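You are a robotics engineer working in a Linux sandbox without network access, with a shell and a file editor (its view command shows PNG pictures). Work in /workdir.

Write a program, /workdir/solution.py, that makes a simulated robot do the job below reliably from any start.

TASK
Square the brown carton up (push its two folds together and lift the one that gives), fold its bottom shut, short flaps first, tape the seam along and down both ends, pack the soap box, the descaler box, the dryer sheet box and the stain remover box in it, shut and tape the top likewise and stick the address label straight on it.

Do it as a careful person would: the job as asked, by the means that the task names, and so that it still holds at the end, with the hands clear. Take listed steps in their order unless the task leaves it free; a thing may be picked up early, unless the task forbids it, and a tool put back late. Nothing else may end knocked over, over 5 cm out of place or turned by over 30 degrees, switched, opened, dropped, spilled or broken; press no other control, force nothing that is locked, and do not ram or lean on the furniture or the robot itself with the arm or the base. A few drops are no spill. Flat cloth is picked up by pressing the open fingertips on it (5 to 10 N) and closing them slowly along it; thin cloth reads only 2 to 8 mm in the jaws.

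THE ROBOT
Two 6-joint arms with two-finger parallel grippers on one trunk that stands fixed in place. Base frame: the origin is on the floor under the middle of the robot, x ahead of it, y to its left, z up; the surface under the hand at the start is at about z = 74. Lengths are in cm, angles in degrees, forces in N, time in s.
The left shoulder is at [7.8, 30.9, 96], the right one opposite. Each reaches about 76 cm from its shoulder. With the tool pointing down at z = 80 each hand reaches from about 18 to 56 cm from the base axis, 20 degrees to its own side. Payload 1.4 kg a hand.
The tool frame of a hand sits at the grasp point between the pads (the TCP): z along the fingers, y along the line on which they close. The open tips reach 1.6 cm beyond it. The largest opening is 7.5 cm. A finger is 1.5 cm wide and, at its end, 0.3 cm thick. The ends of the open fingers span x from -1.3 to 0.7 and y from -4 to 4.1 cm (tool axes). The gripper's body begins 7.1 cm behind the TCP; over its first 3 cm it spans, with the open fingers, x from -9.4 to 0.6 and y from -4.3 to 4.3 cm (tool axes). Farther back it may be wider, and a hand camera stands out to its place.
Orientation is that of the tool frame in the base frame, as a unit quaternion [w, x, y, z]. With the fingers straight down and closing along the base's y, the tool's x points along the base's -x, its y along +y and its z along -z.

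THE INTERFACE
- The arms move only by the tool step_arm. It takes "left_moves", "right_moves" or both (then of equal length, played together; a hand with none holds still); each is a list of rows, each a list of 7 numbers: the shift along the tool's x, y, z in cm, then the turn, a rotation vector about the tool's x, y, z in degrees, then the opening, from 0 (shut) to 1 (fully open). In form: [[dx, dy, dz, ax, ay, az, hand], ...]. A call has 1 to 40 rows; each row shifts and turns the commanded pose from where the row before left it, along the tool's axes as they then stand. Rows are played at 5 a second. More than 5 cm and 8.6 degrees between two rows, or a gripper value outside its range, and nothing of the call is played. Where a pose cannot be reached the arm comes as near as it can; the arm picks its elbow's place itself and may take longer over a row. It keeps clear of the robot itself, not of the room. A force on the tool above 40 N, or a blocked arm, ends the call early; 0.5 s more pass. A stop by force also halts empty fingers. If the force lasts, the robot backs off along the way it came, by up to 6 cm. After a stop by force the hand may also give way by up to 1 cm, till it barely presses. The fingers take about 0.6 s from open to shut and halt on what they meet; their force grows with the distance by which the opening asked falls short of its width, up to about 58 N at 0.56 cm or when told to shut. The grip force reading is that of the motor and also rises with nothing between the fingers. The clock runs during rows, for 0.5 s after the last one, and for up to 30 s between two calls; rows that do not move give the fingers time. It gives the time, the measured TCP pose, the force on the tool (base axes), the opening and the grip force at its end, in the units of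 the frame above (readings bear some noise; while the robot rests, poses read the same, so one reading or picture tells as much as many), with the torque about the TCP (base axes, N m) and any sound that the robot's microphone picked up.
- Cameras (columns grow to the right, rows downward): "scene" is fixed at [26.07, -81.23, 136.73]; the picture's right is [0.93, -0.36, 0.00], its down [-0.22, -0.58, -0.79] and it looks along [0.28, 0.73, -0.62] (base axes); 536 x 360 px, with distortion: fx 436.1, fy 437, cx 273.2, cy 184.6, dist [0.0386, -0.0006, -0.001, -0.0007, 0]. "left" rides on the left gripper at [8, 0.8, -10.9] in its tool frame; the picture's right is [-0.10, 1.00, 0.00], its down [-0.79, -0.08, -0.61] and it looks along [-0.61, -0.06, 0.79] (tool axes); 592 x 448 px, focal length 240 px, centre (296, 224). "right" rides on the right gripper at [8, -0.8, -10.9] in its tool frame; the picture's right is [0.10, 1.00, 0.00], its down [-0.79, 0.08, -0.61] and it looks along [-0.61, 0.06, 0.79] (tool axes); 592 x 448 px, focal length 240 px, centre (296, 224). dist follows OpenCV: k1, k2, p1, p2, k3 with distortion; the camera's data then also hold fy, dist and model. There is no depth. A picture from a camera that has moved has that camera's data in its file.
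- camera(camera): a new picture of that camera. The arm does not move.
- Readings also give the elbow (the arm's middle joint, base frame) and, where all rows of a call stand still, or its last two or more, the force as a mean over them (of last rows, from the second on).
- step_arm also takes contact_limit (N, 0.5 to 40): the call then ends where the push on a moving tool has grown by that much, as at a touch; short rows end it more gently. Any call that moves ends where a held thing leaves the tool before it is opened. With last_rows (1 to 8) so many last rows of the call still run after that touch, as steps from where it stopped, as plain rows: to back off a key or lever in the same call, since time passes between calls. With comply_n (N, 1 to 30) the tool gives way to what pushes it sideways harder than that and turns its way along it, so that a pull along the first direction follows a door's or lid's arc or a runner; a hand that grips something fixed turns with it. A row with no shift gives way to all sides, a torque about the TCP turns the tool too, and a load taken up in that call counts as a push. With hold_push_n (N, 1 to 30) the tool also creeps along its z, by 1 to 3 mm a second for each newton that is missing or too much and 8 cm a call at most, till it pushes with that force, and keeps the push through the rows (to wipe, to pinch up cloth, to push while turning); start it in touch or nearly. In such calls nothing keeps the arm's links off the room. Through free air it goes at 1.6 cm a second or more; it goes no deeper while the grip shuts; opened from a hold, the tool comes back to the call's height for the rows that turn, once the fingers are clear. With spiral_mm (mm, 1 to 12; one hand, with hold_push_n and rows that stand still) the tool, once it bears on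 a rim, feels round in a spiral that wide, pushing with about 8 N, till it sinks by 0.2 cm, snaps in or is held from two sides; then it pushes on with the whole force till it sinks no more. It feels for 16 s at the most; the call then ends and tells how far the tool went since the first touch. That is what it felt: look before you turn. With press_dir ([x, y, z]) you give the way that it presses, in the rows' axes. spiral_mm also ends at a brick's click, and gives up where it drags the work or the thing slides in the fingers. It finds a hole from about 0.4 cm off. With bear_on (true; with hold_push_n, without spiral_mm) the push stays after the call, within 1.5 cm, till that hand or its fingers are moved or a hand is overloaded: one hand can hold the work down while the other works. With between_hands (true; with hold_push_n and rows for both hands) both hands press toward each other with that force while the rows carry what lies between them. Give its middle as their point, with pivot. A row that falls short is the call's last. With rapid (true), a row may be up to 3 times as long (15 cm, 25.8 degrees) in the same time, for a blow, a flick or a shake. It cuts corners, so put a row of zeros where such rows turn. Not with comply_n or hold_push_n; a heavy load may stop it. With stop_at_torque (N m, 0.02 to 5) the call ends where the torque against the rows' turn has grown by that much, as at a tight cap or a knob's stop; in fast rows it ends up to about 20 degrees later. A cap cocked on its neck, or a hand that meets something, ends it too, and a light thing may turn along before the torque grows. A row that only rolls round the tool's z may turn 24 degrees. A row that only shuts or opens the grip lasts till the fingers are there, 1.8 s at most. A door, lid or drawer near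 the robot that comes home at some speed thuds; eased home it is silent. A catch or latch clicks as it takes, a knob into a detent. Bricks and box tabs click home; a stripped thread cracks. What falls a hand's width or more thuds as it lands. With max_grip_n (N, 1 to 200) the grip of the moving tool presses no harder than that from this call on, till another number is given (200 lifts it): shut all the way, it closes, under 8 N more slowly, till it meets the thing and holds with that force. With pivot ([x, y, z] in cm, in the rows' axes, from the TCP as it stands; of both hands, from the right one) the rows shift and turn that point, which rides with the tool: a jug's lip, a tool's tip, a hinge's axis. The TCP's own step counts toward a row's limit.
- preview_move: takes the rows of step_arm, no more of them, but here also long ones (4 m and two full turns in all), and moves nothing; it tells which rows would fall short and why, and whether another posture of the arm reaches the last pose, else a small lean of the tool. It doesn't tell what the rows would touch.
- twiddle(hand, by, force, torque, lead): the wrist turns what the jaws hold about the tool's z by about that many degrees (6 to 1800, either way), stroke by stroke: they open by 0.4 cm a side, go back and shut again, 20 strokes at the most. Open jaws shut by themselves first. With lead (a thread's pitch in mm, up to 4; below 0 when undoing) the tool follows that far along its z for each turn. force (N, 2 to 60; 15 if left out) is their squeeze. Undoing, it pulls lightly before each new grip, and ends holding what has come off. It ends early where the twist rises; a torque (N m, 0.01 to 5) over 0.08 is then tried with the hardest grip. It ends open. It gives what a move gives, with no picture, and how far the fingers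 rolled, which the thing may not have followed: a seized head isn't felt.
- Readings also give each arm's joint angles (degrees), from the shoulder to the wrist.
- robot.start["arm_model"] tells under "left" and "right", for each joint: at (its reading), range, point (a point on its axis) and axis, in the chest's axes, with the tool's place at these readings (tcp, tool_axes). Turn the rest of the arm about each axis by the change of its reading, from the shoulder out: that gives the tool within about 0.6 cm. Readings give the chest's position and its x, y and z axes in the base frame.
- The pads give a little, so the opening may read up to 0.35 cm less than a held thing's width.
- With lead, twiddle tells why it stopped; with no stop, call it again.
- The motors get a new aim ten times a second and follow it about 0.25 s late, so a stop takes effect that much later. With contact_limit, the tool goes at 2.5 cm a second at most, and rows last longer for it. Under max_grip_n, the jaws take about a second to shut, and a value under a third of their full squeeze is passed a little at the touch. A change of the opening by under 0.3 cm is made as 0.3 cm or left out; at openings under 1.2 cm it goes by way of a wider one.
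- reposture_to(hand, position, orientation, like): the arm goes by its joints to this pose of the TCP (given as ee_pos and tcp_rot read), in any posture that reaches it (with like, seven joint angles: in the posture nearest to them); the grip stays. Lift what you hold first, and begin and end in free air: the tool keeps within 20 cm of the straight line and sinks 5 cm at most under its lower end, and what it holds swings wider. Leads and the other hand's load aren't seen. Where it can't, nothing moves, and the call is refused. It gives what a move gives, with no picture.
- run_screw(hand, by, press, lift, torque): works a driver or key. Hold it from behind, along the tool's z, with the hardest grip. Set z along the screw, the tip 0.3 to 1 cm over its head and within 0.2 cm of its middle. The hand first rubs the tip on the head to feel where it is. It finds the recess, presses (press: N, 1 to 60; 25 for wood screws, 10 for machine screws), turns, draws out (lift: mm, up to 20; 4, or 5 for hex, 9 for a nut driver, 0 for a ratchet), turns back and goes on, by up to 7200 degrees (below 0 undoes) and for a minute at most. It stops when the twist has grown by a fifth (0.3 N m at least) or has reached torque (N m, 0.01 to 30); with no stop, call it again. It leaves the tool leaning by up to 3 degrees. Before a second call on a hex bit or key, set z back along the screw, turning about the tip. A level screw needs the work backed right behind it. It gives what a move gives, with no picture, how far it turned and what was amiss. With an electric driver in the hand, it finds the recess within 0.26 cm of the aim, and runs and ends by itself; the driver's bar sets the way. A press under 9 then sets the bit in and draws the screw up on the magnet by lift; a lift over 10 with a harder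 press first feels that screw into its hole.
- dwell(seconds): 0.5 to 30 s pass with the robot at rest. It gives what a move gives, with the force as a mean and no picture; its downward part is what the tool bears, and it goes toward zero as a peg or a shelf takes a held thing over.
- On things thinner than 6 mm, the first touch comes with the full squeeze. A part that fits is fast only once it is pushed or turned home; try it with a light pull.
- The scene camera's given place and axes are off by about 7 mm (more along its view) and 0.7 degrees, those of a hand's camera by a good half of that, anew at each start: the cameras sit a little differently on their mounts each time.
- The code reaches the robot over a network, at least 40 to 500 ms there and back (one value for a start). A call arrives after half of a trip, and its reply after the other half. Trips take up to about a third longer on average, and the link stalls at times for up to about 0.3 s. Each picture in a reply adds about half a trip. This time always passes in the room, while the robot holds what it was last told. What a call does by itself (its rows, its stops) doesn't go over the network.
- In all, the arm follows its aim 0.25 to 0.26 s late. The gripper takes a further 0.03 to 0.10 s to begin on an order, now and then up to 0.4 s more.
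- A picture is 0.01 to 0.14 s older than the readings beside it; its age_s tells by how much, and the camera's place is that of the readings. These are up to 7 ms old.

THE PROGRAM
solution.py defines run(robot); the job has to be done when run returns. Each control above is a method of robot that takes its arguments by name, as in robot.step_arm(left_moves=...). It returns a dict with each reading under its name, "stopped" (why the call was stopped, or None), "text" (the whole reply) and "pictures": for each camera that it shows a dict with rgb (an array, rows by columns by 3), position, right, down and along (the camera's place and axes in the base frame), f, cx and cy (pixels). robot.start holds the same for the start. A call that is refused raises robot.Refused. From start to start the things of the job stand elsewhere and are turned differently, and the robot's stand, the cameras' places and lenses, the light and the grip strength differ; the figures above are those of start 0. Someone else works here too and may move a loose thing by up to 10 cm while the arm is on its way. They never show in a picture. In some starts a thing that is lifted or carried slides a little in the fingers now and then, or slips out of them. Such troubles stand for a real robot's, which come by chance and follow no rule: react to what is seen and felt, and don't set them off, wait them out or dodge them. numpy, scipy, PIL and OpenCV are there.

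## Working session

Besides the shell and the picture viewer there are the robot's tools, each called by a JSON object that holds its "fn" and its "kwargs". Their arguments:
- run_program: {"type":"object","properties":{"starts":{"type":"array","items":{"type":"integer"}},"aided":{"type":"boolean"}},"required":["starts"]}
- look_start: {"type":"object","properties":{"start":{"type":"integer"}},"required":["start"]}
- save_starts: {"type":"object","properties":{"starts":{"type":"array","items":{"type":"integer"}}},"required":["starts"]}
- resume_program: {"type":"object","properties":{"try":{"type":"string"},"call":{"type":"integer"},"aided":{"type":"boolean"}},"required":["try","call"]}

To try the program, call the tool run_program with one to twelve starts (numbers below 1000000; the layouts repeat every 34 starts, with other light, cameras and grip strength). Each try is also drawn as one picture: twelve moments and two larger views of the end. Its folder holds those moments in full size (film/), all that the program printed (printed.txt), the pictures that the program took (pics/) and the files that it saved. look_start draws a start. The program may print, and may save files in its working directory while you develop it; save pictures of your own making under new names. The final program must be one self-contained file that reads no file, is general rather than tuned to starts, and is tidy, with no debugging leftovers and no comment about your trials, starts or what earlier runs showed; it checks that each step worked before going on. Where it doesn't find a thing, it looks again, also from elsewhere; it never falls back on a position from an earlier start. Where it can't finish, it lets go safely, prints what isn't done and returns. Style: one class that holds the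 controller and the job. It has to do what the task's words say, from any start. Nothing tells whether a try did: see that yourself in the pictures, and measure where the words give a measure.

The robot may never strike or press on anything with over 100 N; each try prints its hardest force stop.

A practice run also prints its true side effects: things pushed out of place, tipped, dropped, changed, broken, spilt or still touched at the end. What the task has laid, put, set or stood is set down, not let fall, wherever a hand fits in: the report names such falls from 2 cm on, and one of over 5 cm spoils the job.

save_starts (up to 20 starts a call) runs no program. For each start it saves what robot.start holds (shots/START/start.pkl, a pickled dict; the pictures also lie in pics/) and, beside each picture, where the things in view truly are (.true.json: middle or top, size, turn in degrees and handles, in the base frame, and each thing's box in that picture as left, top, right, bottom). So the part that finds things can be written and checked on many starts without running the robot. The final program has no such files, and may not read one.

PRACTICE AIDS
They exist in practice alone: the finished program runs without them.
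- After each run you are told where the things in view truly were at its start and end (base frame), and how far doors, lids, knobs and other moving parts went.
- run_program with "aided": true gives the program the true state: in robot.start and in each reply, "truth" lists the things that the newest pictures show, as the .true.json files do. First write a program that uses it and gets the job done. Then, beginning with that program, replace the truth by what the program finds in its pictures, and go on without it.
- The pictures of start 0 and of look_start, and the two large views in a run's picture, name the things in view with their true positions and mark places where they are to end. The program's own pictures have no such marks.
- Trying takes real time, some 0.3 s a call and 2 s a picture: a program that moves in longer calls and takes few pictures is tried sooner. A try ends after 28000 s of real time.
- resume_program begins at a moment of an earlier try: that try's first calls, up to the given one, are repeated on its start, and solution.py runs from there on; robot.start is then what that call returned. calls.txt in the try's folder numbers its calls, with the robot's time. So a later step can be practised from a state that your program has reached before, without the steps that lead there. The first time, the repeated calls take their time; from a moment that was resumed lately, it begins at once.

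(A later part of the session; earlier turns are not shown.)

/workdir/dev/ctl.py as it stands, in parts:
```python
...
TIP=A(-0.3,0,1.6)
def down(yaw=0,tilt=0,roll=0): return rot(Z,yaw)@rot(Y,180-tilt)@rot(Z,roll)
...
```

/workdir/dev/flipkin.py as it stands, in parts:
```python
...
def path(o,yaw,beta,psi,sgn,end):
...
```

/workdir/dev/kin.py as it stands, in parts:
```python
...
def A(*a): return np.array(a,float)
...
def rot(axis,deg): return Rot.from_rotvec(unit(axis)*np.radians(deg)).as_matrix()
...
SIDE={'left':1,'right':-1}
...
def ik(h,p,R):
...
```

```bash
cd /workdir; ls; echo ------; cat solution.py; echo ------; cat dev/ctl.py; echo -----; cat dev/kin.py
```

```text
dev
pics
runs
shots
solution.py
start0
tmp
tools_mont.py
------
import sys; sys.path.insert(0,'/workdir/dev')
from ctl import *
def run(robot):
    c=C(robot,'/workdir/runs/026_start3/b.pkl')
    o1,Rc,sh=c.cpose()
    def seq(W,**k): c.move(**{h:[w[h][:3] for w in W] for h in H},**k); return c.cpose()
    yaw=np.degrees(np.arctan2(Rc[1,0],Rc[0,0])); o=A(o1[0],o1[1],0)
    g=lambda o,yaw,z,gr:(o+rot(Z,yaw)@A(0,-7.65,z),rot(Z,yaw)@down(0,25),gr)
    c.move(left=(A(36,26,101),down(-30,25),0),right=(A(42,-10,103),down(90,35),0.6))
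    c.move(right=[g(o,yaw,101,0.6),g(o,yaw,95.5,0.6)],wait=1); c.move(right=(None,None,0),wait=3)
    o2=A(43,-3,0); y2=27
    c.move(right=[g(o,yaw,97,0),g(o2,y2,97,0),g(o2,y2,95.4,0)],step=1.5,turn=5,wait=1); c.cpose()
    c.move(right=(None,None,0.5),wait=3); c.move(right=g(o2,y2,101,0.5)); o1,Rc,sh=c.cpose(); c.save('a')
    o=o2; F=rot(Z,y2)
    if not c.quiet: F=rot(Z,np.degrees(np.arctan2(Rc[1,0],Rc[0,0]))); o=A(o1[0],o1[1],0)
    P=lambda x,y,z:o+F@A(x,y,z)
    RR={'left':F@rot(X,-35)@down(0,10),'right':F@rot(X,35)@down(0,15)}
    M={h:42 for h in H}
    def fold(a,r=5.5,off=0.7,k=1):
        W={}; a=np.radians(a)
        for h,s in SIDE.items():
            p=P(0,s*(7.5-r*np.sin(a)+off*np.cos(a)),91.6+r*np.cos(a)+off*np.sin(a)); n=F@A(0,-s*np.cos(a),-np.sin(a))
            W[h]=(*lean(h,p,RR[h],n*k*M[h]/r),0,p,n)
        return W
    c.joint(left=(P(0,11,102),RR['left'],0),right=(P(0,-11,102),RR['right'],0))
    seq([fold(-10,k=0)])
    for ss in ((0,10,20),(30,40),(50,60),(70,80),(90,),(100,)):
        W=[fold(s,k=min(s/20,1)) for s in ss]
        seq(W,step=1.5,wait=1)
        for h in H: M[h]+=np.dot(W[-1][h][3]-c.tip(h),W[-1][h][4])*8
        if not c.quiet: print('   M',A(*M.values()))
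    c.pic('scene')
    back=[fold(s,k=k) for s,k in((80,0.5),(60,0.1),(40,0),(20,0))]
    seq(back,wait=1)
    seq([fold(s,k=k) for s,k in((50,0.2),(70,0.6),(90,1),(100,1))],step=1.5); c.call('dwell',seconds=15); c.cpose()
    seq(back,wait=1)
    c.move(left=(P(0,12,102),RR['left']),right=(P(0,-12,102),RR['right']))
    c.pic('scene'); c.cpose(); c.call('dwell',seconds=15); c.pic('scene'); c.cpose(); c.save('b')
------
import sys,os,pickle,json; sys.path.insert(0,'/workdir/dev')
from kin import *
import cv2
np.set_printoptions(precision=1,suppress=True,linewidth=200)
H=('left','right')
TIP=A(-0.3,0,1.6)
def down(yaw=0,tilt=0,roll=0): return rot(Z,yaw)@rot(Y,180-tilt)@rot(Z,roll)
def slerp(R0,R1,t): return R0@Rot.from_rotvec(Rot.from_matrix(R0.T@R1).as_rotvec()*t).as_matrix()
def angle(R0,R1): return np.degrees(Rot.from_matrix(R0.T@R1).magnitude())
KP=A(80,80,80,10,10,10)
def jac(h,q,off=TIP):
    p,R,_=fk(h,q); p=p+R@off; J=np.zeros((6,6))
    for i in range(6):
        d=np.zeros(6); d[i]=1e-3
        p1,R1,_=fk(h,q+d); J[:3,i]=(p1+R1@off-p)/np.radians(1e-3)/100
        J[3:,i]=Rot.from_matrix(R1@R.T).as_rotvec()/np.radians(1e-3)
    return J
def lean(h,p,R,F,off=TIP):
    '''tip aim at which the hand, standing at p,R, pushes with F'''
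    q=ik(h,p-R@off,R)[0]
    p1,R1,_=fk(h,q+np.degrees(jac(h,q,off)[:3].T@np.array(F,float)/KP))
    return p1+R1@off,R1
def readlog(f):
    L=[]
    with open(f,'rb') as o:
        while True:
            try: L.append(pickle.load(o))
            except EOFError: return L
class C:
    def __init__(s,robot,load=None):
        s.robot=robot; s.r=robot.start; s.n=0; s.T={}; s.v={}; s.quiet=False
        s.aim={h:(*s.pose(h),1.0) for h in H}
        s.note(s.r)
        if type(robot).__name__=='M': robot.c=s; s.quiet=True
        if load:
            d=pickle.load(open(load,'rb')); s.aim=d['aim']; s.n=d['n']; s.v=d['v']; s.T=d['T']
            if 'left_ee_pos' not in s.r or s.quiet: s.r=d['r']; s.T={**s.T,**d['T']} if s.quiet else s.T
    def save(s,name):
        if s.quiet: return
        r={k:v for k,v in s.r.items() if k!='pictures'}
        pickle.dump(dict(aim=s.aim,n=s.n,v=s.v,T=s.T,r=r),open(f'{name}.pkl','wb')); print('CKPT',name,'call',s.n)
    def note(s,r):
        for t in r.get('truth',[]): s.T[t['name']]=dict(t,n=s.n)
    def call(s,f,**kw):
        r=getattr(s.robot,f)(**kw); s.n+=1; s.note(r)
        if 'left_ee_pos' in r:
            s.r=r
            if not s.quiet:
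              with open('log.pkl','ab') as o: pickle.dump((s.n,dict(s.aim),{k:v for k,v in r.items() if k!='pictures'}),o)
        return r
    def pose(s,h): return A(*s.r[h+'_ee_pos']),quat2R(s.r[h+'_tcp_rot'])
    def tip(s,h): p,R=s.pose(h); return p+R@TIP
    def force(s,h): return A(*s.r[h+'_force'])
    def sync(s,h): s.aim[h]=(*s.pose(h),s.aim[h][2])
    def play(s,P,**kw):
        """P: hand -> list of (p,R,g), one a row"""
        n=len(next(iter(P.values())))
        for h in P:
            m=min(ik(h,p,R)[1] for p,R,g in P[h])
            if m<1: print('  !!',s.n+1,h,'margin %.1f'%m,min((ik(h,p,R) for p,R,g in P[h]),key=lambda a:a[1])[0])
            if m<-15 and not s.quiet: raise RuntimeError('unreachable')
            g=min(trunk_gap(h,p,R) for p,R,_ in P[h]); g2=min(table_gap(h,p,R) for p,R,_ in P[h])
            if min(g,g2)<0.5: print('  !!',s.n+1,h,'trunk %.1f table %.1f'%(g,g2))
        g=min(arm_gap(*[P[h][k] if h in P else s.aim[h] for h in H]) for k in range(n))
        if g<1: print('  !!',s.n+1,'arms %.1f'%g)
        for i in range(0,n,40):
            args={}
            for h in P:
                seq=[s.aim[h]]+P[h][i:i+40]
                args[h+'_moves']=[[*map(float,a[1].T@(b[0]-a[0])),*map(float,np.degrees(Rot.from_matrix(a[1].T@b[1]).as_rotvec())),float(b[2])] for a,b in zip(seq,seq[1:])]
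                s.aim[h]=seq[-1]
            r=s.call('step_arm',**args,**kw)
            extra={k:v for k,v in r.items() if not k.startswith(('left_','right_','chest')) and k not in('t','text','truth','pictures','stopped','arm_model','stops so far') and 'joints allow' not in k}
            if extra: print('  ',str(extra)[:250])
            if r['stopped'] or any('out of reach' in k for k in r):
                print('  STOP',r['stopped'])
                for h in P: s.sync(h)
                return False
        return True
    def move(s,left=None,right=None,step=3,turn=7,wait=0,tip=True,log=True,**kw):
        W={h:(w if isinstance(w,list) else [w]) for h,w in(('left',left),('right',right)) if w is not None}
        off=TIP if tip is True else (A(0,0,0) if tip is False else tip)
        P={h:[] for h in W}; cur={h:(s.aim[h][0]+s.aim[h][1]@off,*s.aim[h][1:]) for h in W}
        for k in range(max(map(len,W.values()))):
            nxt={}
            for h in W:
                w=tuple(W[h][min(k,len(W[h])-1)])+(None,None)
                nxt[h]=tuple(c if a is None else (np.array(a,float) if j<2 else a) for j,(a,c) in enumerate(zip(w,cur[h])))
            n=int(np.ceil(max(max(np.linalg.norm(nxt[h][0]-cur[h][0])/step,angle(cur[h][1],nxt[h][1])/turn,1) for h in W)-1e-6))
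            for h in W:
                for j in range(1,n+1):
                    R=slerp(cur[h][1],nxt[h][1],j/n)
                    P[h].append((cur[h][0]+(nxt[h][0]-cur[h][0])*j/n-R@off,R,cur[h][2]+(nxt[h][2]-cur[h][2])*j/n))
            cur=nxt
        for h in W: P[h]+=[P[h][-1]]*wait
        ok=s.play(P,**kw)
        if log: s.log(*W)
        return ok
    def joint(s,**W):
        """joint-space move to tip poses"""
        Q={}
        for h,w in W.items():
            Q[h]=(ik(h,*s.aim[h][:2])[0],ik(h,np.array(w[0],float)-w[1]@TIP,w[1])[0],w[2] if len(w)>2 else s.aim[h][2])
        n=2
        while True:
            P={h:[(*fk(h,a+(b-a)*j/n)[:2],g) for j in range(n+1)] for h,(a,b,g) in Q.items()}
            if all(np.linalg.norm(a[0]-b[0])<3.5 and angle(a[1],b[1])<7.5 for h in P for a,b in zip(P[h],P[h][1:])): break
            n+=1
        ok=s.play({h:P[h][1:] for h in P}); s.log(*W); return ok
    def log(s,*hs):
        o=f'#{s.n}'
        for h in hs or H:
            p,R=s.pose(h)
            o+=f' {h[0].upper()} tip{s.tip(h)} e{p-s.aim[h][0]} {angle(R,s.aim[h][1]):.0f}d F{s.force(h).round(0)} g{s.r[h+"_finger_gap"]:.2f}'
        if not s.quiet: print(o)
    def pic(s,c):
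        return s.call('camera',camera=c)['pictures'][c]
    def carton(s):
        o=''
        for n,t in sorted(s.T.items()):
            if t['n']==s.n and n.startswith('brown carton'):
                k=''.join(w[0] if w!='bottom' else 'B' for w in n.split()[2:])
                if 'now' in t: o+=f' {k}:{t["now"]:.0f}'
                elif k=='': o+=f' c{t["centre"]} y{t["yaw"]:.0f} t{t["tilt"]}'
                else: o+=f' in{t["top"]} y{t["yaw"]:.0f}'
        if not s.quiet: print('   carton',o)
    def gun(s):
        t=s.T.get('red tape gun',{})
        if not s.quiet: print('   gun',s.n-t.get('n',0),{k:t.get(k) for k in('centre','yaw','tilt','handles','foot_top_z')})
    def cpose(s,show=True):
        """carton centre, axes (u left, v front->back, w bottom->top), shear from the truth"""
        from scipy.optimize import least_squares
        M={'':(0,-7.6,0),'back wall':(0,7.6,0),'left wall':(10.65,0,0),'right wall':(-10.65,0,0)}
        for e,k in(('bottom',-1),('top',1)):
            M.update({f'front {e} flap':(0,-7.5,5.05*k),f'back {e} flap':(0,7.5,5.05*k),f'left {e} flap':(10.6,0,4.7*k),f'right {e} flap':(-10.6,0,4.7*k)})
        ns=[t['n'] for n,t in s.T.items() if n.startswith('brown carton')]; nn=max(k for k in ns if ns.count(k)>=4)
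        a,b=[],[]
        for k,m in M.items():
            t=s.T.get(('brown carton '+k).strip())
            if t and t['n']>=nn: a.append(m); b.append(t['pivot'] if 'flap' in k else t['centre'])
        a,b=np.array(a),np.array(b)
        R0=Rot.align_vectors(b-b.mean(0),a-a.mean(0))[0]
        def res(x):
            q=a.copy(); q[:,0]+=a[:,1]*np.sin(x[6]); q[:,1]*=np.cos(x[6])
            return np.r_[(x[3:6]+Rot.from_rotvec(x[:3]).apply(q)-b).ravel(),x[6]*0.05]
        o=least_squares(res,np.r_[R0.as_rotvec(),b.mean(0),0]); x=o.x; R=Rot.from_rotvec(x[:3]).as_matrix()
        fl=' '.join(''.join(w[0] if w!='bottom' else 'B' for w in n.split()[2:-1])+':%.0f'%t['now'] for n,t in sorted(s.T.items()) if t['n']>=nn and n.endswith('flap'))
        if show and not s.quiet: print(f'   carton c{x[3:6]} yaw {np.degrees(np.arctan2(-R[0,0],R[1,0])):.0f} u_z {np.degrees(np.arcsin(R[2,0])):.0f} w_el {np.degrees(np.arctan2(R[2,2],np.cross(R[:,0],Z)@R[:,2])):.0f} shear {np.degrees(x[6]):.0f} n{len(a)} {fl}')
        return x[3:6],R,np.degrees(x[6])
    def spring(s,h):
        """force of the tip on the world, from joint lag"""
        q=ik(h,*s.pose(h))[0]; d=np.radians(ik(h,*s.aim[h][:2])[0]-q)*KP; J=jac(h,q)[:3]
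        W=1/A(1.0,1.5,1.5,0.2,0.1,0.1)
        return np.linalg.lstsq(J.T*W[:,None],d*W,rcond=None)[0]
-----
import numpy as np
from scipy.spatial.transform import Rotation as Rot
def A(*a): return np.array(a,float)
def unit(v): v=np.asarray(v,float); return v/np.linalg.norm(v)
def rot(axis,deg): return Rot.from_rotvec(unit(axis)*np.radians(deg)).as_matrix()
X,Y,Z=np.eye(3)
SIDE={'left':1,'right':-1}
LO=A(-148,-88,2,-88,-88,-118); HI=A(148,118,175,88,88,118)
def fk(h,q):
    """q: yaw(left-handed free), shoulder, elbow, pitch, swing, roll (own convention)"""
    q=np.radians(q)
    Rz=rot(Z,np.degrees(q[0]))
    r=2+26.4*np.sin(q[1]); z=96+26.4*np.cos(q[1]); el=A(r,0,z)
    a=q[1]+q[2]
    r+=24.5*np.sin(a)-6*np.cos(a); z+=24.5*np.cos(a)+6*np.sin(a); j4=A(r,0,z)
    a+=q[3]
    r+=7.4*np.sin(a); z+=7.4*np.cos(a)
    R=rot(Y,np.degrees(a))@rot(X,np.degrees(q[4]))@rot(Z,np.degrees(q[5]))
    w=A(r,0,z)
    b=A(6,30*SIDE[h],0)
    return b+Rz@(w+R@A(4.4,0,16.62)),Rz@R,[b+Rz@v for v in (el,j4,w)]
def ik(h,p,R):
    w=p-R@A(4.4,0,16.62)-A(6,30*SIDE[h],96)
    q0=np.degrees(np.arctan2(w[1],w[0]))
    M=rot(Z,-q0)@R
    a=np.arctan2(M[0,2],M[2,2])
    if a<-np.pi/2: a+=2*np.pi
    q4=-np.degrees(np.arcsin(np.clip(M[1,2],-1,1)))
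    q5=np.degrees(np.arctan2(M[1,0],M[1,1]))
    r=np.hypot(w[0],w[1])-2-7.4*np.sin(a); z=w[2]-7.4*np.cos(a)
    d=np.hypot(r,z); L1=26.4; L2=np.hypot(24.5,6)
    c=(d*d-L1*L1-L2*L2)/(2*L1*L2)
    over=max(0,d-(L1+L2))
    e=np.arccos(np.clip(c,-1,1))
    q1=np.arctan2(r,z)-np.arctan2(L2*np.sin(e),L1+L2*np.cos(e))
    q2=e+np.arctan2(6,24.5)
    q=A(q0,np.degrees(q1),np.degrees(q2),np.degrees(a-q1-q2),q4,q5)
    lo=LO.copy(); lo[2]=25
    m=min((q-lo).min(),(HI-q).min())-over*5
    return q,m
HULL=A((-0.3,0,1,1),(-2.3,0,-3.5,2.5),(-2,2.5,-8.5,2.3),(-2,-2.5,-8.5,2.3),(-7,2.5,-8.5,2.3),(-7,-2.5,-8.5,2.3),(-4.4,0,-12,3.5),(8,0,-11.5,2.7),(2.5,0,-12.5,2),(-4.4,0,-16.6,4))
def spheres(h,p,R):
    q=ik(h,p,R)[0]; el,j4,w=fk(h,q)[2]
    return np.vstack([p+HULL[:,:3]@R.T,j4,(j4*2+el)/3]),np.r_[HULL[:,3],4,3]
def trunk_gap(h,p,R):
    S,r=spheres(h,p,R)
    return (np.hypot(np.maximum(S[:,0]-15.3,0),np.maximum(np.abs(S[:,2]-88.3)-1,0))-r).min()
def table_gap(h,p,R):
    S,r=spheres(h,p,R); return (S[2:,2]-r[2:]-74).min()
def arm_gap(l,r):
    a,ra=spheres('left',*l[:2]); b,rb=spheres('right',*r[:2])
    return (np.linalg.norm(a[:,None]-b[None],axis=2)-ra[:,None]-rb[None]).min()
def quat2R(q): return Rot.from_quat([q[1],q[2],q[3],q[0]]).as_matrix()
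def frame(z,x):
    z=unit(z); x=unit(np.asarray(x,float)-z*np.dot(x,z)); return np.column_stack([x,np.cross(z,x),z])
if __name__=='__main__':
    import pickle
    for s in [0,5,18]:
        d=pickle.load(open(f'/workdir/shots/{s}/start.pkl','rb'))
        for h in SIDE:
            p=A(*d[h+'_ee_pos']);R=quat2R(d[h+'_tcp_rot'])
            q,m=ik(h,p,R); print(h,q.round(1),d[h+'_joint angles'],(fk(h,q)[0]-p).round(2))
```

```bash
cd /workdir; cat dev/dry.py; echo -----; cat dev/mont.py; echo -----; cat dev/viz.py; echo ----; cat dev/tapekin.py; ls runs
```

```text
import sys,pickle,importlib.util; sys.path.insert(0,'/workdir/dev')
from ctl import *
from viz import truth
class M:
    mock=True
    class Refused(Exception): pass
    def __init__(s,n):
        s.start=pickle.load(open(f'/workdir/shots/{n%34}/start.pkl','rb')); s.start['truth']=list(truth(n).values())
    def state(s):
        r=dict(s.c.r); r['stopped']=None; r['truth']=[]
        r={k:v for k,v in r.items() if 'reach' not in k and 'stop' not in k}; r['stopped']=None
        for h in H:
            p,R,g=s.c.aim[h]; q=Rot.from_matrix(R).as_quat(); r[h+'_ee_pos']=list(p); r[h+'_tcp_rot']=[q[3],*q[:3]]
        return r
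    def step_arm(s,**k): return s.state()
    def dwell(s,**k): return s.state()
    def camera(s,camera): return {'pictures':s.start['pictures']}
sp=importlib.util.spec_from_file_location('sol','/workdir/solution.py'); m=importlib.util.module_from_spec(sp); sp.loader.exec_module(m)
r=M(int(sys.argv[1])); m.run(r); print('dry calls',r.c.n)
-----
import cv2,numpy as np,sys,glob
def mont(ims,cols,fn,scale=1):
    ims=[cv2.resize(i,None,fx=scale,fy=scale,interpolation=cv2.INTER_CUBIC if scale>1 else cv2.INTER_AREA) for i in ims]
    h=max(i.shape[0] for i in ims);w=max(i.shape[1] for i in ims)
    rows=(len(ims)+cols-1)//cols
    M=np.zeros((rows*h,cols*w,3),np.uint8)
    for k,i in enumerate(ims):
        M[k//cols*h:k//cols*h+i.shape[0],k%cols*w:k%cols*w+i.shape[1]]=i
    cv2.imwrite(fn,M)
if __name__=='__main__':
    # mont.py cols scale files...
    ims=[]
    for f in sys.argv[3:]:
        im=cv2.imread(f)
        if f.endswith(('left.png','right.png')): im=cv2.rotate(im,cv2.ROTATE_180)
        cv2.putText(im,f.split('/')[-1][:-4],(4,16),0,0.55,(0,255,255),1,cv2.LINE_AA)
        ims.append(im)
    mont(ims,int(sys.argv[1]),'/workdir/tmp/m.png',float(sys.argv[2]))
-----
import sys; sys.path.insert(0,'/workdir/dev')
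from kin import *
import cv2,json,pickle
from mont import mont
def loadpic(f):
    p=json.load(open(f[:-4]+'.json')); p={k:(np.array(v) if isinstance(v,list) else v) for k,v in p.items()}
    p['rgb']=cv2.imread(f)[:,:,::-1].copy(); return p
def proj(p,P):
    P=np.atleast_2d(P)-p['position']
    x,y,z=P@p['right'],P@p['down'],P@p['along']
    z=np.maximum(z,0.5)
    x=x/z;y=y/z
    if 'dist' in p:
        k1,k2,p1,p2,k3=p['dist']; r2=x*x+y*y; f=1+k1*r2+k2*r2*r2
        x,y=x*f+2*p1*x*y+p2*(r2+2*x*x),y*f+p1*(r2+2*y*y)+2*p2*x*y
    return np.stack([p['f']*x+p['cx'],p.get('fy',p['f'])*y+p['cy']],1)
def backz(p,uv,z):
    uv=np.atleast_2d(uv).astype(float)
    d=(uv[:,0:1]-p['cx'])/p['f']*p['right']+(uv[:,1:2]-p['cy'])/p.get('fy',p['f'])*p['down']+p['along']
    return p['position']+d*((z-p['position'][2])/d[:,2:3])
def truth(s):
    T={}
    for c in ['scene','right','left']:
        for t in json.load(open(f'/workdir/shots/{s%34}/pics/000_{c}.true.json'))['things']: T[t['name']]=t
    return T
def boxedges(c,size,R):
    S=[np.array(c)+R@(np.array(size)/2*A(i,j,k)) for i in(-1,1) for j in (-1,1) for k in (-1,1)]
    return [(S[a],S[b]) for a in range(8) for b in range(a) if bin(a^b).count('1')==1]
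def draw(p,im,edges,col=(0,255,0),s=1):
    for a,b in edges:
        P=np.linspace(a,b,8)
        if ((P-p['position'])@p['along']).min()<1: continue
        uv=(proj(p,P)+0.5)*s-0.5
        cv2.polylines(im,[(uv*16).astype(np.int32)],False,col,1,cv2.LINE_AA,4)
def truthedges(T):
    E=[]
    for n,t in T.items():
        if n.endswith(('box','label')): E+=boxedges(t['centre'],t['size'],rot(Z,t['yaw']))
    t=T['brown carton inside'];R=rot(Z,t['yaw']);c=A(*t['top'][:2],74.6)+R@A(7.5,4.45,0)
    E+=boxedges(c,(36,24.8,1.1),R)
    return E
if __name__=='__main__':
    ims=[]
    for s in [0,1,2,3,4,5,6,7,9]:
        p=loadpic(f'/workdir/shots/{s}/pics/000_right.png'); im=p['rgb'][:,:,::-1].copy()
        draw(p,im,truthedges(truth(s))); ims.append(im[60:330])
    mont(ims,3,'/workdir/tmp/m.png',0.9)
----
import sys; sys.path.insert(0,'/workdir/dev')
from ctl import *
from viz import truth
import itertools
def grasp(t,rev):
    # tool axes in gun frame; t: tool z tilted toward the head
    R=down(0,t)
    return R@rot(Z,180) if rev else R
def gunR(yaw,lean):
    # travel direction at yaw (deg, base), handle leaning forward
    u=rot(Z,yaw)@X; xg=-(u*np.sin(np.radians(lean))+Z*np.cos(np.radians(lean)))
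    yg=-(u*np.cos(np.radians(lean))-Z*np.sin(np.radians(lean)))
    return np.column_stack([xg,yg,np.cross(xg,yg)])
if __name__=='__main__':
  G=[truth(s).get('red tape gun') for s in range(34)]; G=[g for g in G if g]
  print(len(G),np.array([g['handles'][0][:2]+[g['yaw']] for g in G]).T.round(0))
  for rev in (0,1):
    for t in (-20,0,20,35,50,65):
        Rg=grasp(t,rev); ms=[]
        for g in G:
            F=rot(Z,g['yaw']); p=A(*g['handles'][0])+F@A(3,0,-0.5)
            ms.append(ik('right',p,F@Rg)[1])
        res=[]
        for yaw in range(0,360,15):
          for x in (34,40,46):
            for y in (-24,-16,-8,0):
                m=99
                for top in (84.5,91.9):
                    for a,dz,lean in ((-12,-4,42),(-11,1.3,42),(11,1.3,42),(12,-6,42),(12,-6,20)):
                        Q=gunR(yaw,lean); r=A(x,y,top+dz)+rot(Z,yaw)@X*a
                        p=r-Q@A(20.5,-3.3,0.5); R=Q@Rg
                        m=min(m,ik('right',p,R)[1])
                        if m<0: break
                    if m<0: break
                if m>0: res.append((round(m),yaw,x,y))
        res.sort(reverse=True)
        print('rev',rev,'t',t,'pick',np.percentile(ms,[0,20,50]).round(0),len(res),res[:7])
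003_start0
004_start18
005_start3
006_start3
007_start3
008_start3
009_start3
010_start3
011_start3
012_start3
013_start18
014_start18
015_start18
016_start3
017_start3
018_start3
019_start3
020_start3
021_start3
022_start3
023_start3
024_start3
025_start3
026_start3
```

```bash
cd /workdir; cat > /tmp/t.py <<'E'
import sys; sys.path.insert(0,'/workdir/dev')
from ctl import *
d=pickle.load(open('/workdir/runs/026_start3/b.pkl','rb'))
print({h:(d['aim'][h][0]) for h in H})
for k,t in d['T'].items(): print(k,{a:b for a,b in t.items() if a in('centre','yaw','pivot','now','n','size','handles')})
F=rot(Z,27);o=A(43,-3,0)
for h,s in SIDE.items():
  for a in (25,35,45):
    for t in (0,15,25,35):
        R=F@rot(X,-s*a)@down(0,t)
        print(h,a,t,[round(ik(h,o+F@A(0,s*y,z)-R@TIP,R)[1]) for y,z in((11,101),(9,97),(5,96),(2,92))])
E
python3 /tmp/t.py; ls runs/026_start3 runs/026_start3/film
```

```text
{'left': array([ 38.5,  15.9, 103. ]), 'right': array([ 38. , -14.7, 103. ])}
brown carton {'centre': [30.6, 1.1, 86.6], 'size': [21.0, 10.1, 0.4], 'yaw': -91.0, 'n': 83}
soap box {'centre': [29.4, 17.0, 75.6], 'size': [8.2, 5.0, 3.2], 'yaw': 176.0, 'n': 83}
brown carton inside {'size': [19.8, 13.8], 'yaw': -91.0, 'n': 83}
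descaler box {'centre': [44.7, 35.2, 76.1], 'size': [8.0, 4.8, 4.2], 'yaw': 68.0, 'n': 83}
dryer sheet box {'centre': [46.5, 22.9, 75.8], 'size': [8.5, 5.2, 3.6], 'yaw': 116.0, 'n': 83}
stain remover box {'centre': [58.2, 14.2, 75.8], 'size': [7.5, 4.0, 3.6], 'yaw': -23.0, 'n': 83}
address label {'centre': [56.9, 25.5, 81.5], 'size': [7.6, 11.4, 0.0], 'yaw': -90.0, 'n': 83}
brown carton back bottom flap {'centre': [45.9, 0.3, 95.5], 'handles': [[45.9, -3.1, 98.5]], 'pivot': [46.0, 0.3, 91.7], 'now': 0.6, 'n': 83}
brown carton front bottom flap {'centre': [30.6, 1.1, 95.5], 'handles': [[30.7, 4.5, 98.5]], 'pivot': [30.6, 1.1, 91.7], 'now': 0.3, 'n': 83}
brown carton left bottom flap {'centre': [38.2, 7.8, 92.6], 'handles': [[40.5, 4.9, 93.6]], 'pivot': [38.4, 11.4, 91.3], 'now': 70.2, 'n': 83}
brown carton right bottom flap {'centre': [38.3, -6.4, 92.7], 'handles': [[36.1, -3.6, 93.8]], 'pivot': [38.2, -10.0, 91.3], 'now': 68.2, 'n': 83}
brown carton back wall {'centre': [46.0, 0.3, 86.6], 'pivot': [45.7, -10.2, 86.6], 'now': 92.3, 'n': 83}
brown carton left wall {'centre': [38.4, 11.4, 86.6], 'pivot': [45.9, 10.8, 86.6], 'now': 87.7, 'n': 83}
brown carton right wall {'centre': [38.2, -10.0, 86.6], 'pivot': [30.7, -9.4, 86.6], 'now': 87.7, 'n': 83}
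brown carton back top flap {'centre': [45.9, -1.0, 77.8], 'handles': [[45.9, -1.0, 74.8]], 'pivot': [45.9, -1.0, 81.6], 'now': 0.0, 'n': 64}
brown carton front top flap {'centre': [50.4, 0.0, 74.3], 'handles': [[53.4, -0.1, 74.3]], 'pivot': [46.6, 0.1, 74.3], 'now': 0.1, 'n': 53}
red tape gun {'centre': [47.3, -41.1, 76.9], 'size': [30.7, 12.5, 5.8], 'yaw': 10.0, 'handles': [[38.4, -44.4, 76.9]], 'n': 55}
brown carton right top flap {'centre': [38.2, -10.0, 78.2], 'handles': [[38.2, -10.0, 75.2]], 'pivot': [38.2, -10.0, 82.0], 'now': -0.0, 'n': 83}
brown carton left top flap {'centre': [38.4, 11.3, 78.2], 'handles': [[38.4, 11.2, 75.2]], 'pivot': [38.4, 11.4, 82.0], 'now': 1.3, 'n': 83}
label feeder {'centre': [59.5, 25.5, 77.7], 'size': [12.0, 11.8, 7.5], 'yaw': -90.0, 'n': 54}
left 25 0 [26, 34, 35, 42]
left 25 15 [36, 45, 45, 51]
left 25 25 [42, 50, 49, 48]
left 25 35 [47, 48, 46, 45]
left 35 0 [39, 48, 51, 56]
left 35 15 [49, 55, 52, 50]
left 35 25 [52, 51, 48, 47]
left 35 35 [48, 47, 45, 44]
left 45 0 [53, 60, 57, 55]
left 45 15 [55, 51, 50, 48]
left 45 25 [50, 46, 46, 45]
left 45 35 [46, 42, 43, 42]
right 25 0 [-53, -36, -28, -9]
right 25 15 [-14, 10, 18, 30]
right 25 25 [19, 31, 37, 48]
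right 25 35 [39, 50, 55, 66]
right 35 0 [-57, -40, -30, -9]
right 35 15 [-17, 8, 18, 31]
right 35 25 [17, 31, 39, 51]
right 35 35 [39, 50, 53, 56]
right 45 0 [-63, -46, -33, -15]
right 45 15 [-21, 5, 17, 32]
right 45 25 [16, 30, 40, 43]
right 45 35 [39, 40, 43, 46]
runs/026_start3:
a.pkl
b.pkl
calls.txt
film
film.png
log.pkl
pics
printed.txt
solution.py

runs/026_start3/film:
00_129s.png
01_137s.png
02_137s.png
03_145s.png
04_145s.png
05_153s.png
06_153s.png
07_161s.png
08_161s.png
09_169s.png
10_169s.png
11_169s.png
```

View /workdir/start0/pics/000_scene.png

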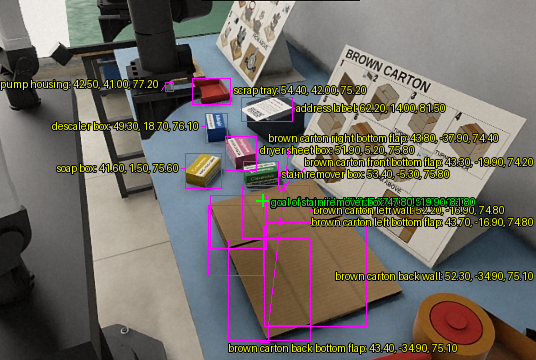

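```bash
cd /workdir; python3 - <<'E'
s=open('solution.py').read()
s=s.replace("rot(Z,yaw)@down(0,25),gr)","rot(Z,yaw)@down(0,38),gr)")
s=s.replace("'right':F@rot(X,35)@down(0,15)","'right':F@rot(X,35)@down(0,28)")
s=s.replace("right=(A(42,-10,103),down(90,35),0.6)","right=(A(42,-10,103),down(80,42),0.6)")
open('solution.py','w').write(s)
E
python3 dev/dry.py 3
```

```text
dry calls 106
```

{"fn": "resume_program", "kwargs": {"try": "026_start3", "call": 83, "aided": true}}

```text
start 3: the program ran to its end; ended at 235 s after 23 calls; force stops 1, the hardest at 66 N; side effects: none; picture: runs/027_start3/film.png
truly, at the start (base frame, cm): brown carton middle [42.4, -1.5, 74.2], turned -90.0 degrees; soap box middle [29.6, 16.2, 75.6], turned 169.0 degrees; brown carton inside top [37.9, -1.5, 81.8], turned -90.0 degrees; descaler box middle [44.7, 35.2, 76.1], turned 68.0 degrees; dryer sheet box middle [46.5, 22.9, 75.8], turned 116.0 degrees; stain remover box middle [57.9, 13.4, 75.8], turned -13.0 degrees; address label middle [56.9, 25.5, 81.5], turned -90.0 degrees; brown carton back bottom flap middle [33.5, -16.5, 75.1], turned to 0.0 degrees (shut 90.0, open 0.0); brown carton front bottom flap middle [33.5, -1.5, 74.2], turned to 0.0 degrees (shut 90.0, open 0.0); brown carton left bottom flap middle [33.9, 1.5, 74.8], turned to 0.0 degrees (shut 90.0, open 0.0); brown carton right bottom flap middle [33.9, -19.5, 74.4], turned to -0.0 degrees (shut 90.0, open 0.0); brown carton back wall middle [42.4, -16.5, 75.1], turned to 178.0 degrees (shut 90.0, open 0.0); brown carton left wall middle [42.4, 1.5, 74.8], turned to 2.0 degrees (shut 90.0, open 0.0); brown carton right wall middle [42.4, -19.5, 74.4], turned to 2.0 degrees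 (shut 90.0, open 0.0); brown carton back top flap middle [51.3, -16.5, 75.1], turned to 0.0 degrees (shut 90.0, open 0.0); brown carton front top flap middle [51.3, -1.5, 74.2], turned to 0.0 degrees (shut 90.0, open 0.0)
truly, at the end (base frame, cm): brown carton middle [38.7, 4.0, 86.6], turned -160.0 degrees; soap box middle [29.4, 17.0, 75.6], turned 176.0 degrees; descaler box middle [44.7, 35.2, 76.1], turned 68.0 degrees; dryer sheet box middle [46.5, 22.9, 75.8], turned 116.0 degrees; stain remover box middle [58.2, 14.2, 75.8], turned -23.0 degrees; address label middle [56.9, 25.5, 81.5], turned -90.0 degrees; brown carton front bottom flap middle [38.7, 4.0, 95.5], turned to 0.9 degrees (shut 90.0, open 0.0); brown carton back bottom flap middle [43.4, -10.6, 95.5], turned to 0.4 degrees (shut 90.0, open 0.0); brown carton left bottom flap middle [47.7, -0.7, 92.7], turned to 69.6 degrees (shut 90.0, open 0.0); brown carton back wall middle [43.4, -10.6, 86.6], turned to 92.5 degrees (shut 90.0, open 0.0); brown carton right bottom flap middle [34.4, -5.9, 92.8], turned to 67.8 degrees (shut 90.0, open 0.0); brown carton left wall middle [51.1, 0.4, 86.6], turned to 87.5 degrees (shut 90.0, open 0.0); brown carton right wall middle [31.0, -7.0, 86.6], turned to 87.5 degrees (shut 90.0, open 0.0); brown carton front top flap middle [38.7, 4.0, 77.8], turned to 1.1 degrees (shut 90.0, open 0.0); brown carton back top flap middle [43.4, -10.5, 77.8], turned to 1.4 degrees (shut 90.0, open 0.0); brown carton left top flap middle [51.0, 0.4, 78.2], turned to 1.3 degrees (shut 90.0, open 0.0)
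truly, parts that move: brown carton back bottom flap turns from 90 (shut) to 0 (open) degrees: 0 at the start, -1.5 to 7.5 on the way, 0.4 at the end; brown carton front bottom flap turns from 90 (shut) to 0 (open) degrees: 0 at the start, 0 to 7.5 on the way, 0.9 at the end; brown carton left bottom flap turns from 90 (shut) to 0 (open) degrees: 0 at the start, 0 to 135.4 on the way, 69.6 at the end; brown carton right bottom flap turns from 90 (shut) to 0 (open) degrees: -0 at the start, -0.5 to 131.9 on the way, 67.8 at the end; brown carton back wall turns from 90 (shut) to 0 (open) degrees: 178 at the start, 57.5 to 178 on the way, 92.5 at the end; brown carton left wall turns from 90 (shut) to 0 (open) degrees: 2 at the start, 2 to 122.5 on the way, 87.5 at the end; brown carton right wall turns from 90 (shut) to 0 (open) degrees: 2 at the start, 2 to 122.5 on the way, 87.5 at the end; brown carton back top flap turns from 90 (shut) to 0 (open) degrees: 0 at the start, 0 to 8.3 on the way, 1.4 at the end
bB:8 bt:2 fB:7 ft:0 lB:70 rB:68
   M [58.7 60.1]
#94 L tip[39.4  3.9 92.2] e[-0.8  3.6  0.9] 6d F[-5. 11. 10.] g0.00 R tip[46.3 -9.3 93.2] e[ 5.2 -3.3  1.9] 13d F[  4. -10.   6.] g0.00
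   carton c[42.8 -2.8 86.6] yaw -66 u_z 0 w_el -90 shear 0 n10 bB:7 bt:1 fB:2 ft:2 lB:70 rB:68
   M [59.  63.9]
#95 L tip[39.5  3.8 92. ] e[0.4 2.3 4.2] 2d F[-6. 13. 20.] g0.00 R tip[46.4 -9.7 91.9] e[ 5.1 -2.7  3.6] 13d F[  2. -12.  16.] g0.00
   carton c[42.9 -3.  86.6] yaw -66 u_z 0 w_el -90 shear 0 n10 bB:1 bt:2 fB:2 ft:0 lB:70 rB:68
   M [57.  60.5]
#96 L tip[39.6  3.5 91.7] e[1.  1.3 5.2] 4d F[-7. 11. 23.] g0.00 R tip[ 46.6 -10.1  91.9] e[ 4.7 -2.5  4.6] 12d F[  1. -14.  17.] g0.00
   carton c[43.  -3.4 86.6] yaw -66 u_z -0 w_el -90 shear -0 n10 bB:1 bt:5 fB:2 ft:-3 lB:70 rB:68
   M [52.2 57.1]
#97 L tip[39.8  3.1 91.5] e[1.4 0.6 5.9] 6d F[-6. 11. 24.] g0.00 R tip[ 46.9 -10.5  91.8] e[ 4.4 -2.4  5.3] 12d F[  0. -14.  20.] g0.00
   carton c[43.2 -3.8 86.6] yaw -66 u_z -0 w_el -90 shear 0 n10 bB:2 bt:8 fB:2 ft:-6 lB:70 rB:68
   M [46.3 52.1]
#99 L tip[39.4  4.  95.4] e[-0.7  1.4 -1.5] 5d F[-0.  2. -0.] g0.00 R tip[46.8 -9.8 96.6] e[ 1.  -0.9 -0.4] 3d F[ 1. -2. -0.] g0.00
   carton c[43.1 -3.3 90.3] yaw -63 u_z -0 w_el -85 shear -2 n10 bB:1 bt:1 fB:1 ft:-1 lB:70 rB:68
   {'stopped in row 12 (left hand)': 'the force on the tool passed its limit at 66 N (the readings are from after the stop); the commanded pose is now the measured one'}
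  STOP stopped in row 12 (left hand): the force on the tool passed its limit at 66 N (the readings are from after the stop); the commanded pose is now the measured one
#100 L tip[39.   3.6 89.2] e[0. 0. 0.] 0d F[0. 2. 2.] g0.00 R tip[ 48.1 -10.   92.4] e[0. 0. 0.] 0d F[ 1. -1.  1.] g0.00
   carton c[43.3 -3.3 86.6] yaw -60 u_z -0 w_el -90 shear -1 n10 bB:2 bt:0 fB:3 ft:1 lB:70 rB:68
   carton c[43.3 -3.3 86.6] yaw -60 u_z -0 w_el -90 shear -1 n10 bB:2 bt:0 fB:3 ft:1 lB:70 rB:68
#102 L tip[38.6  4.  94.6] e[-1.5  1.3 -2.3] 7d F[1. 1. 0.] g0.00 R tip[46.6 -9.7 96.3] e[ 0.8 -0.8 -0.6] 3d F[-1. -4. -1.] g0.00
   carton c[41.9 -2.8 91.2] yaw -63 u_z -6 w_el -94 shear -2 n10 bB:1 bt:0 fB:1 ft:1 lB:70 rB:68
#103 L tip[ 37.7   7.4 101.5] e[-0.  -0.2 -0.5] 0d F[ 1. -1.  0.] g0.00 R tip[ 48.  -13.4 101.5] e[-0.2  0.5 -0.5] 2d F[-3.  1. -2.] g0.00
   carton c[41.1 -3.3 86.6] yaw -70 u_z 0 w_el -90 shear -2 n10 bB:0 bt:1 fB:1 ft:1 lB:70 rB:68
   carton c[41.1 -3.3 86.6] yaw -70 u_z 0 w_el -90 shear -2 n10 bB:0 bt:1 fB:1 ft:1 lB:70 rB:68
CKPT b call 106
```

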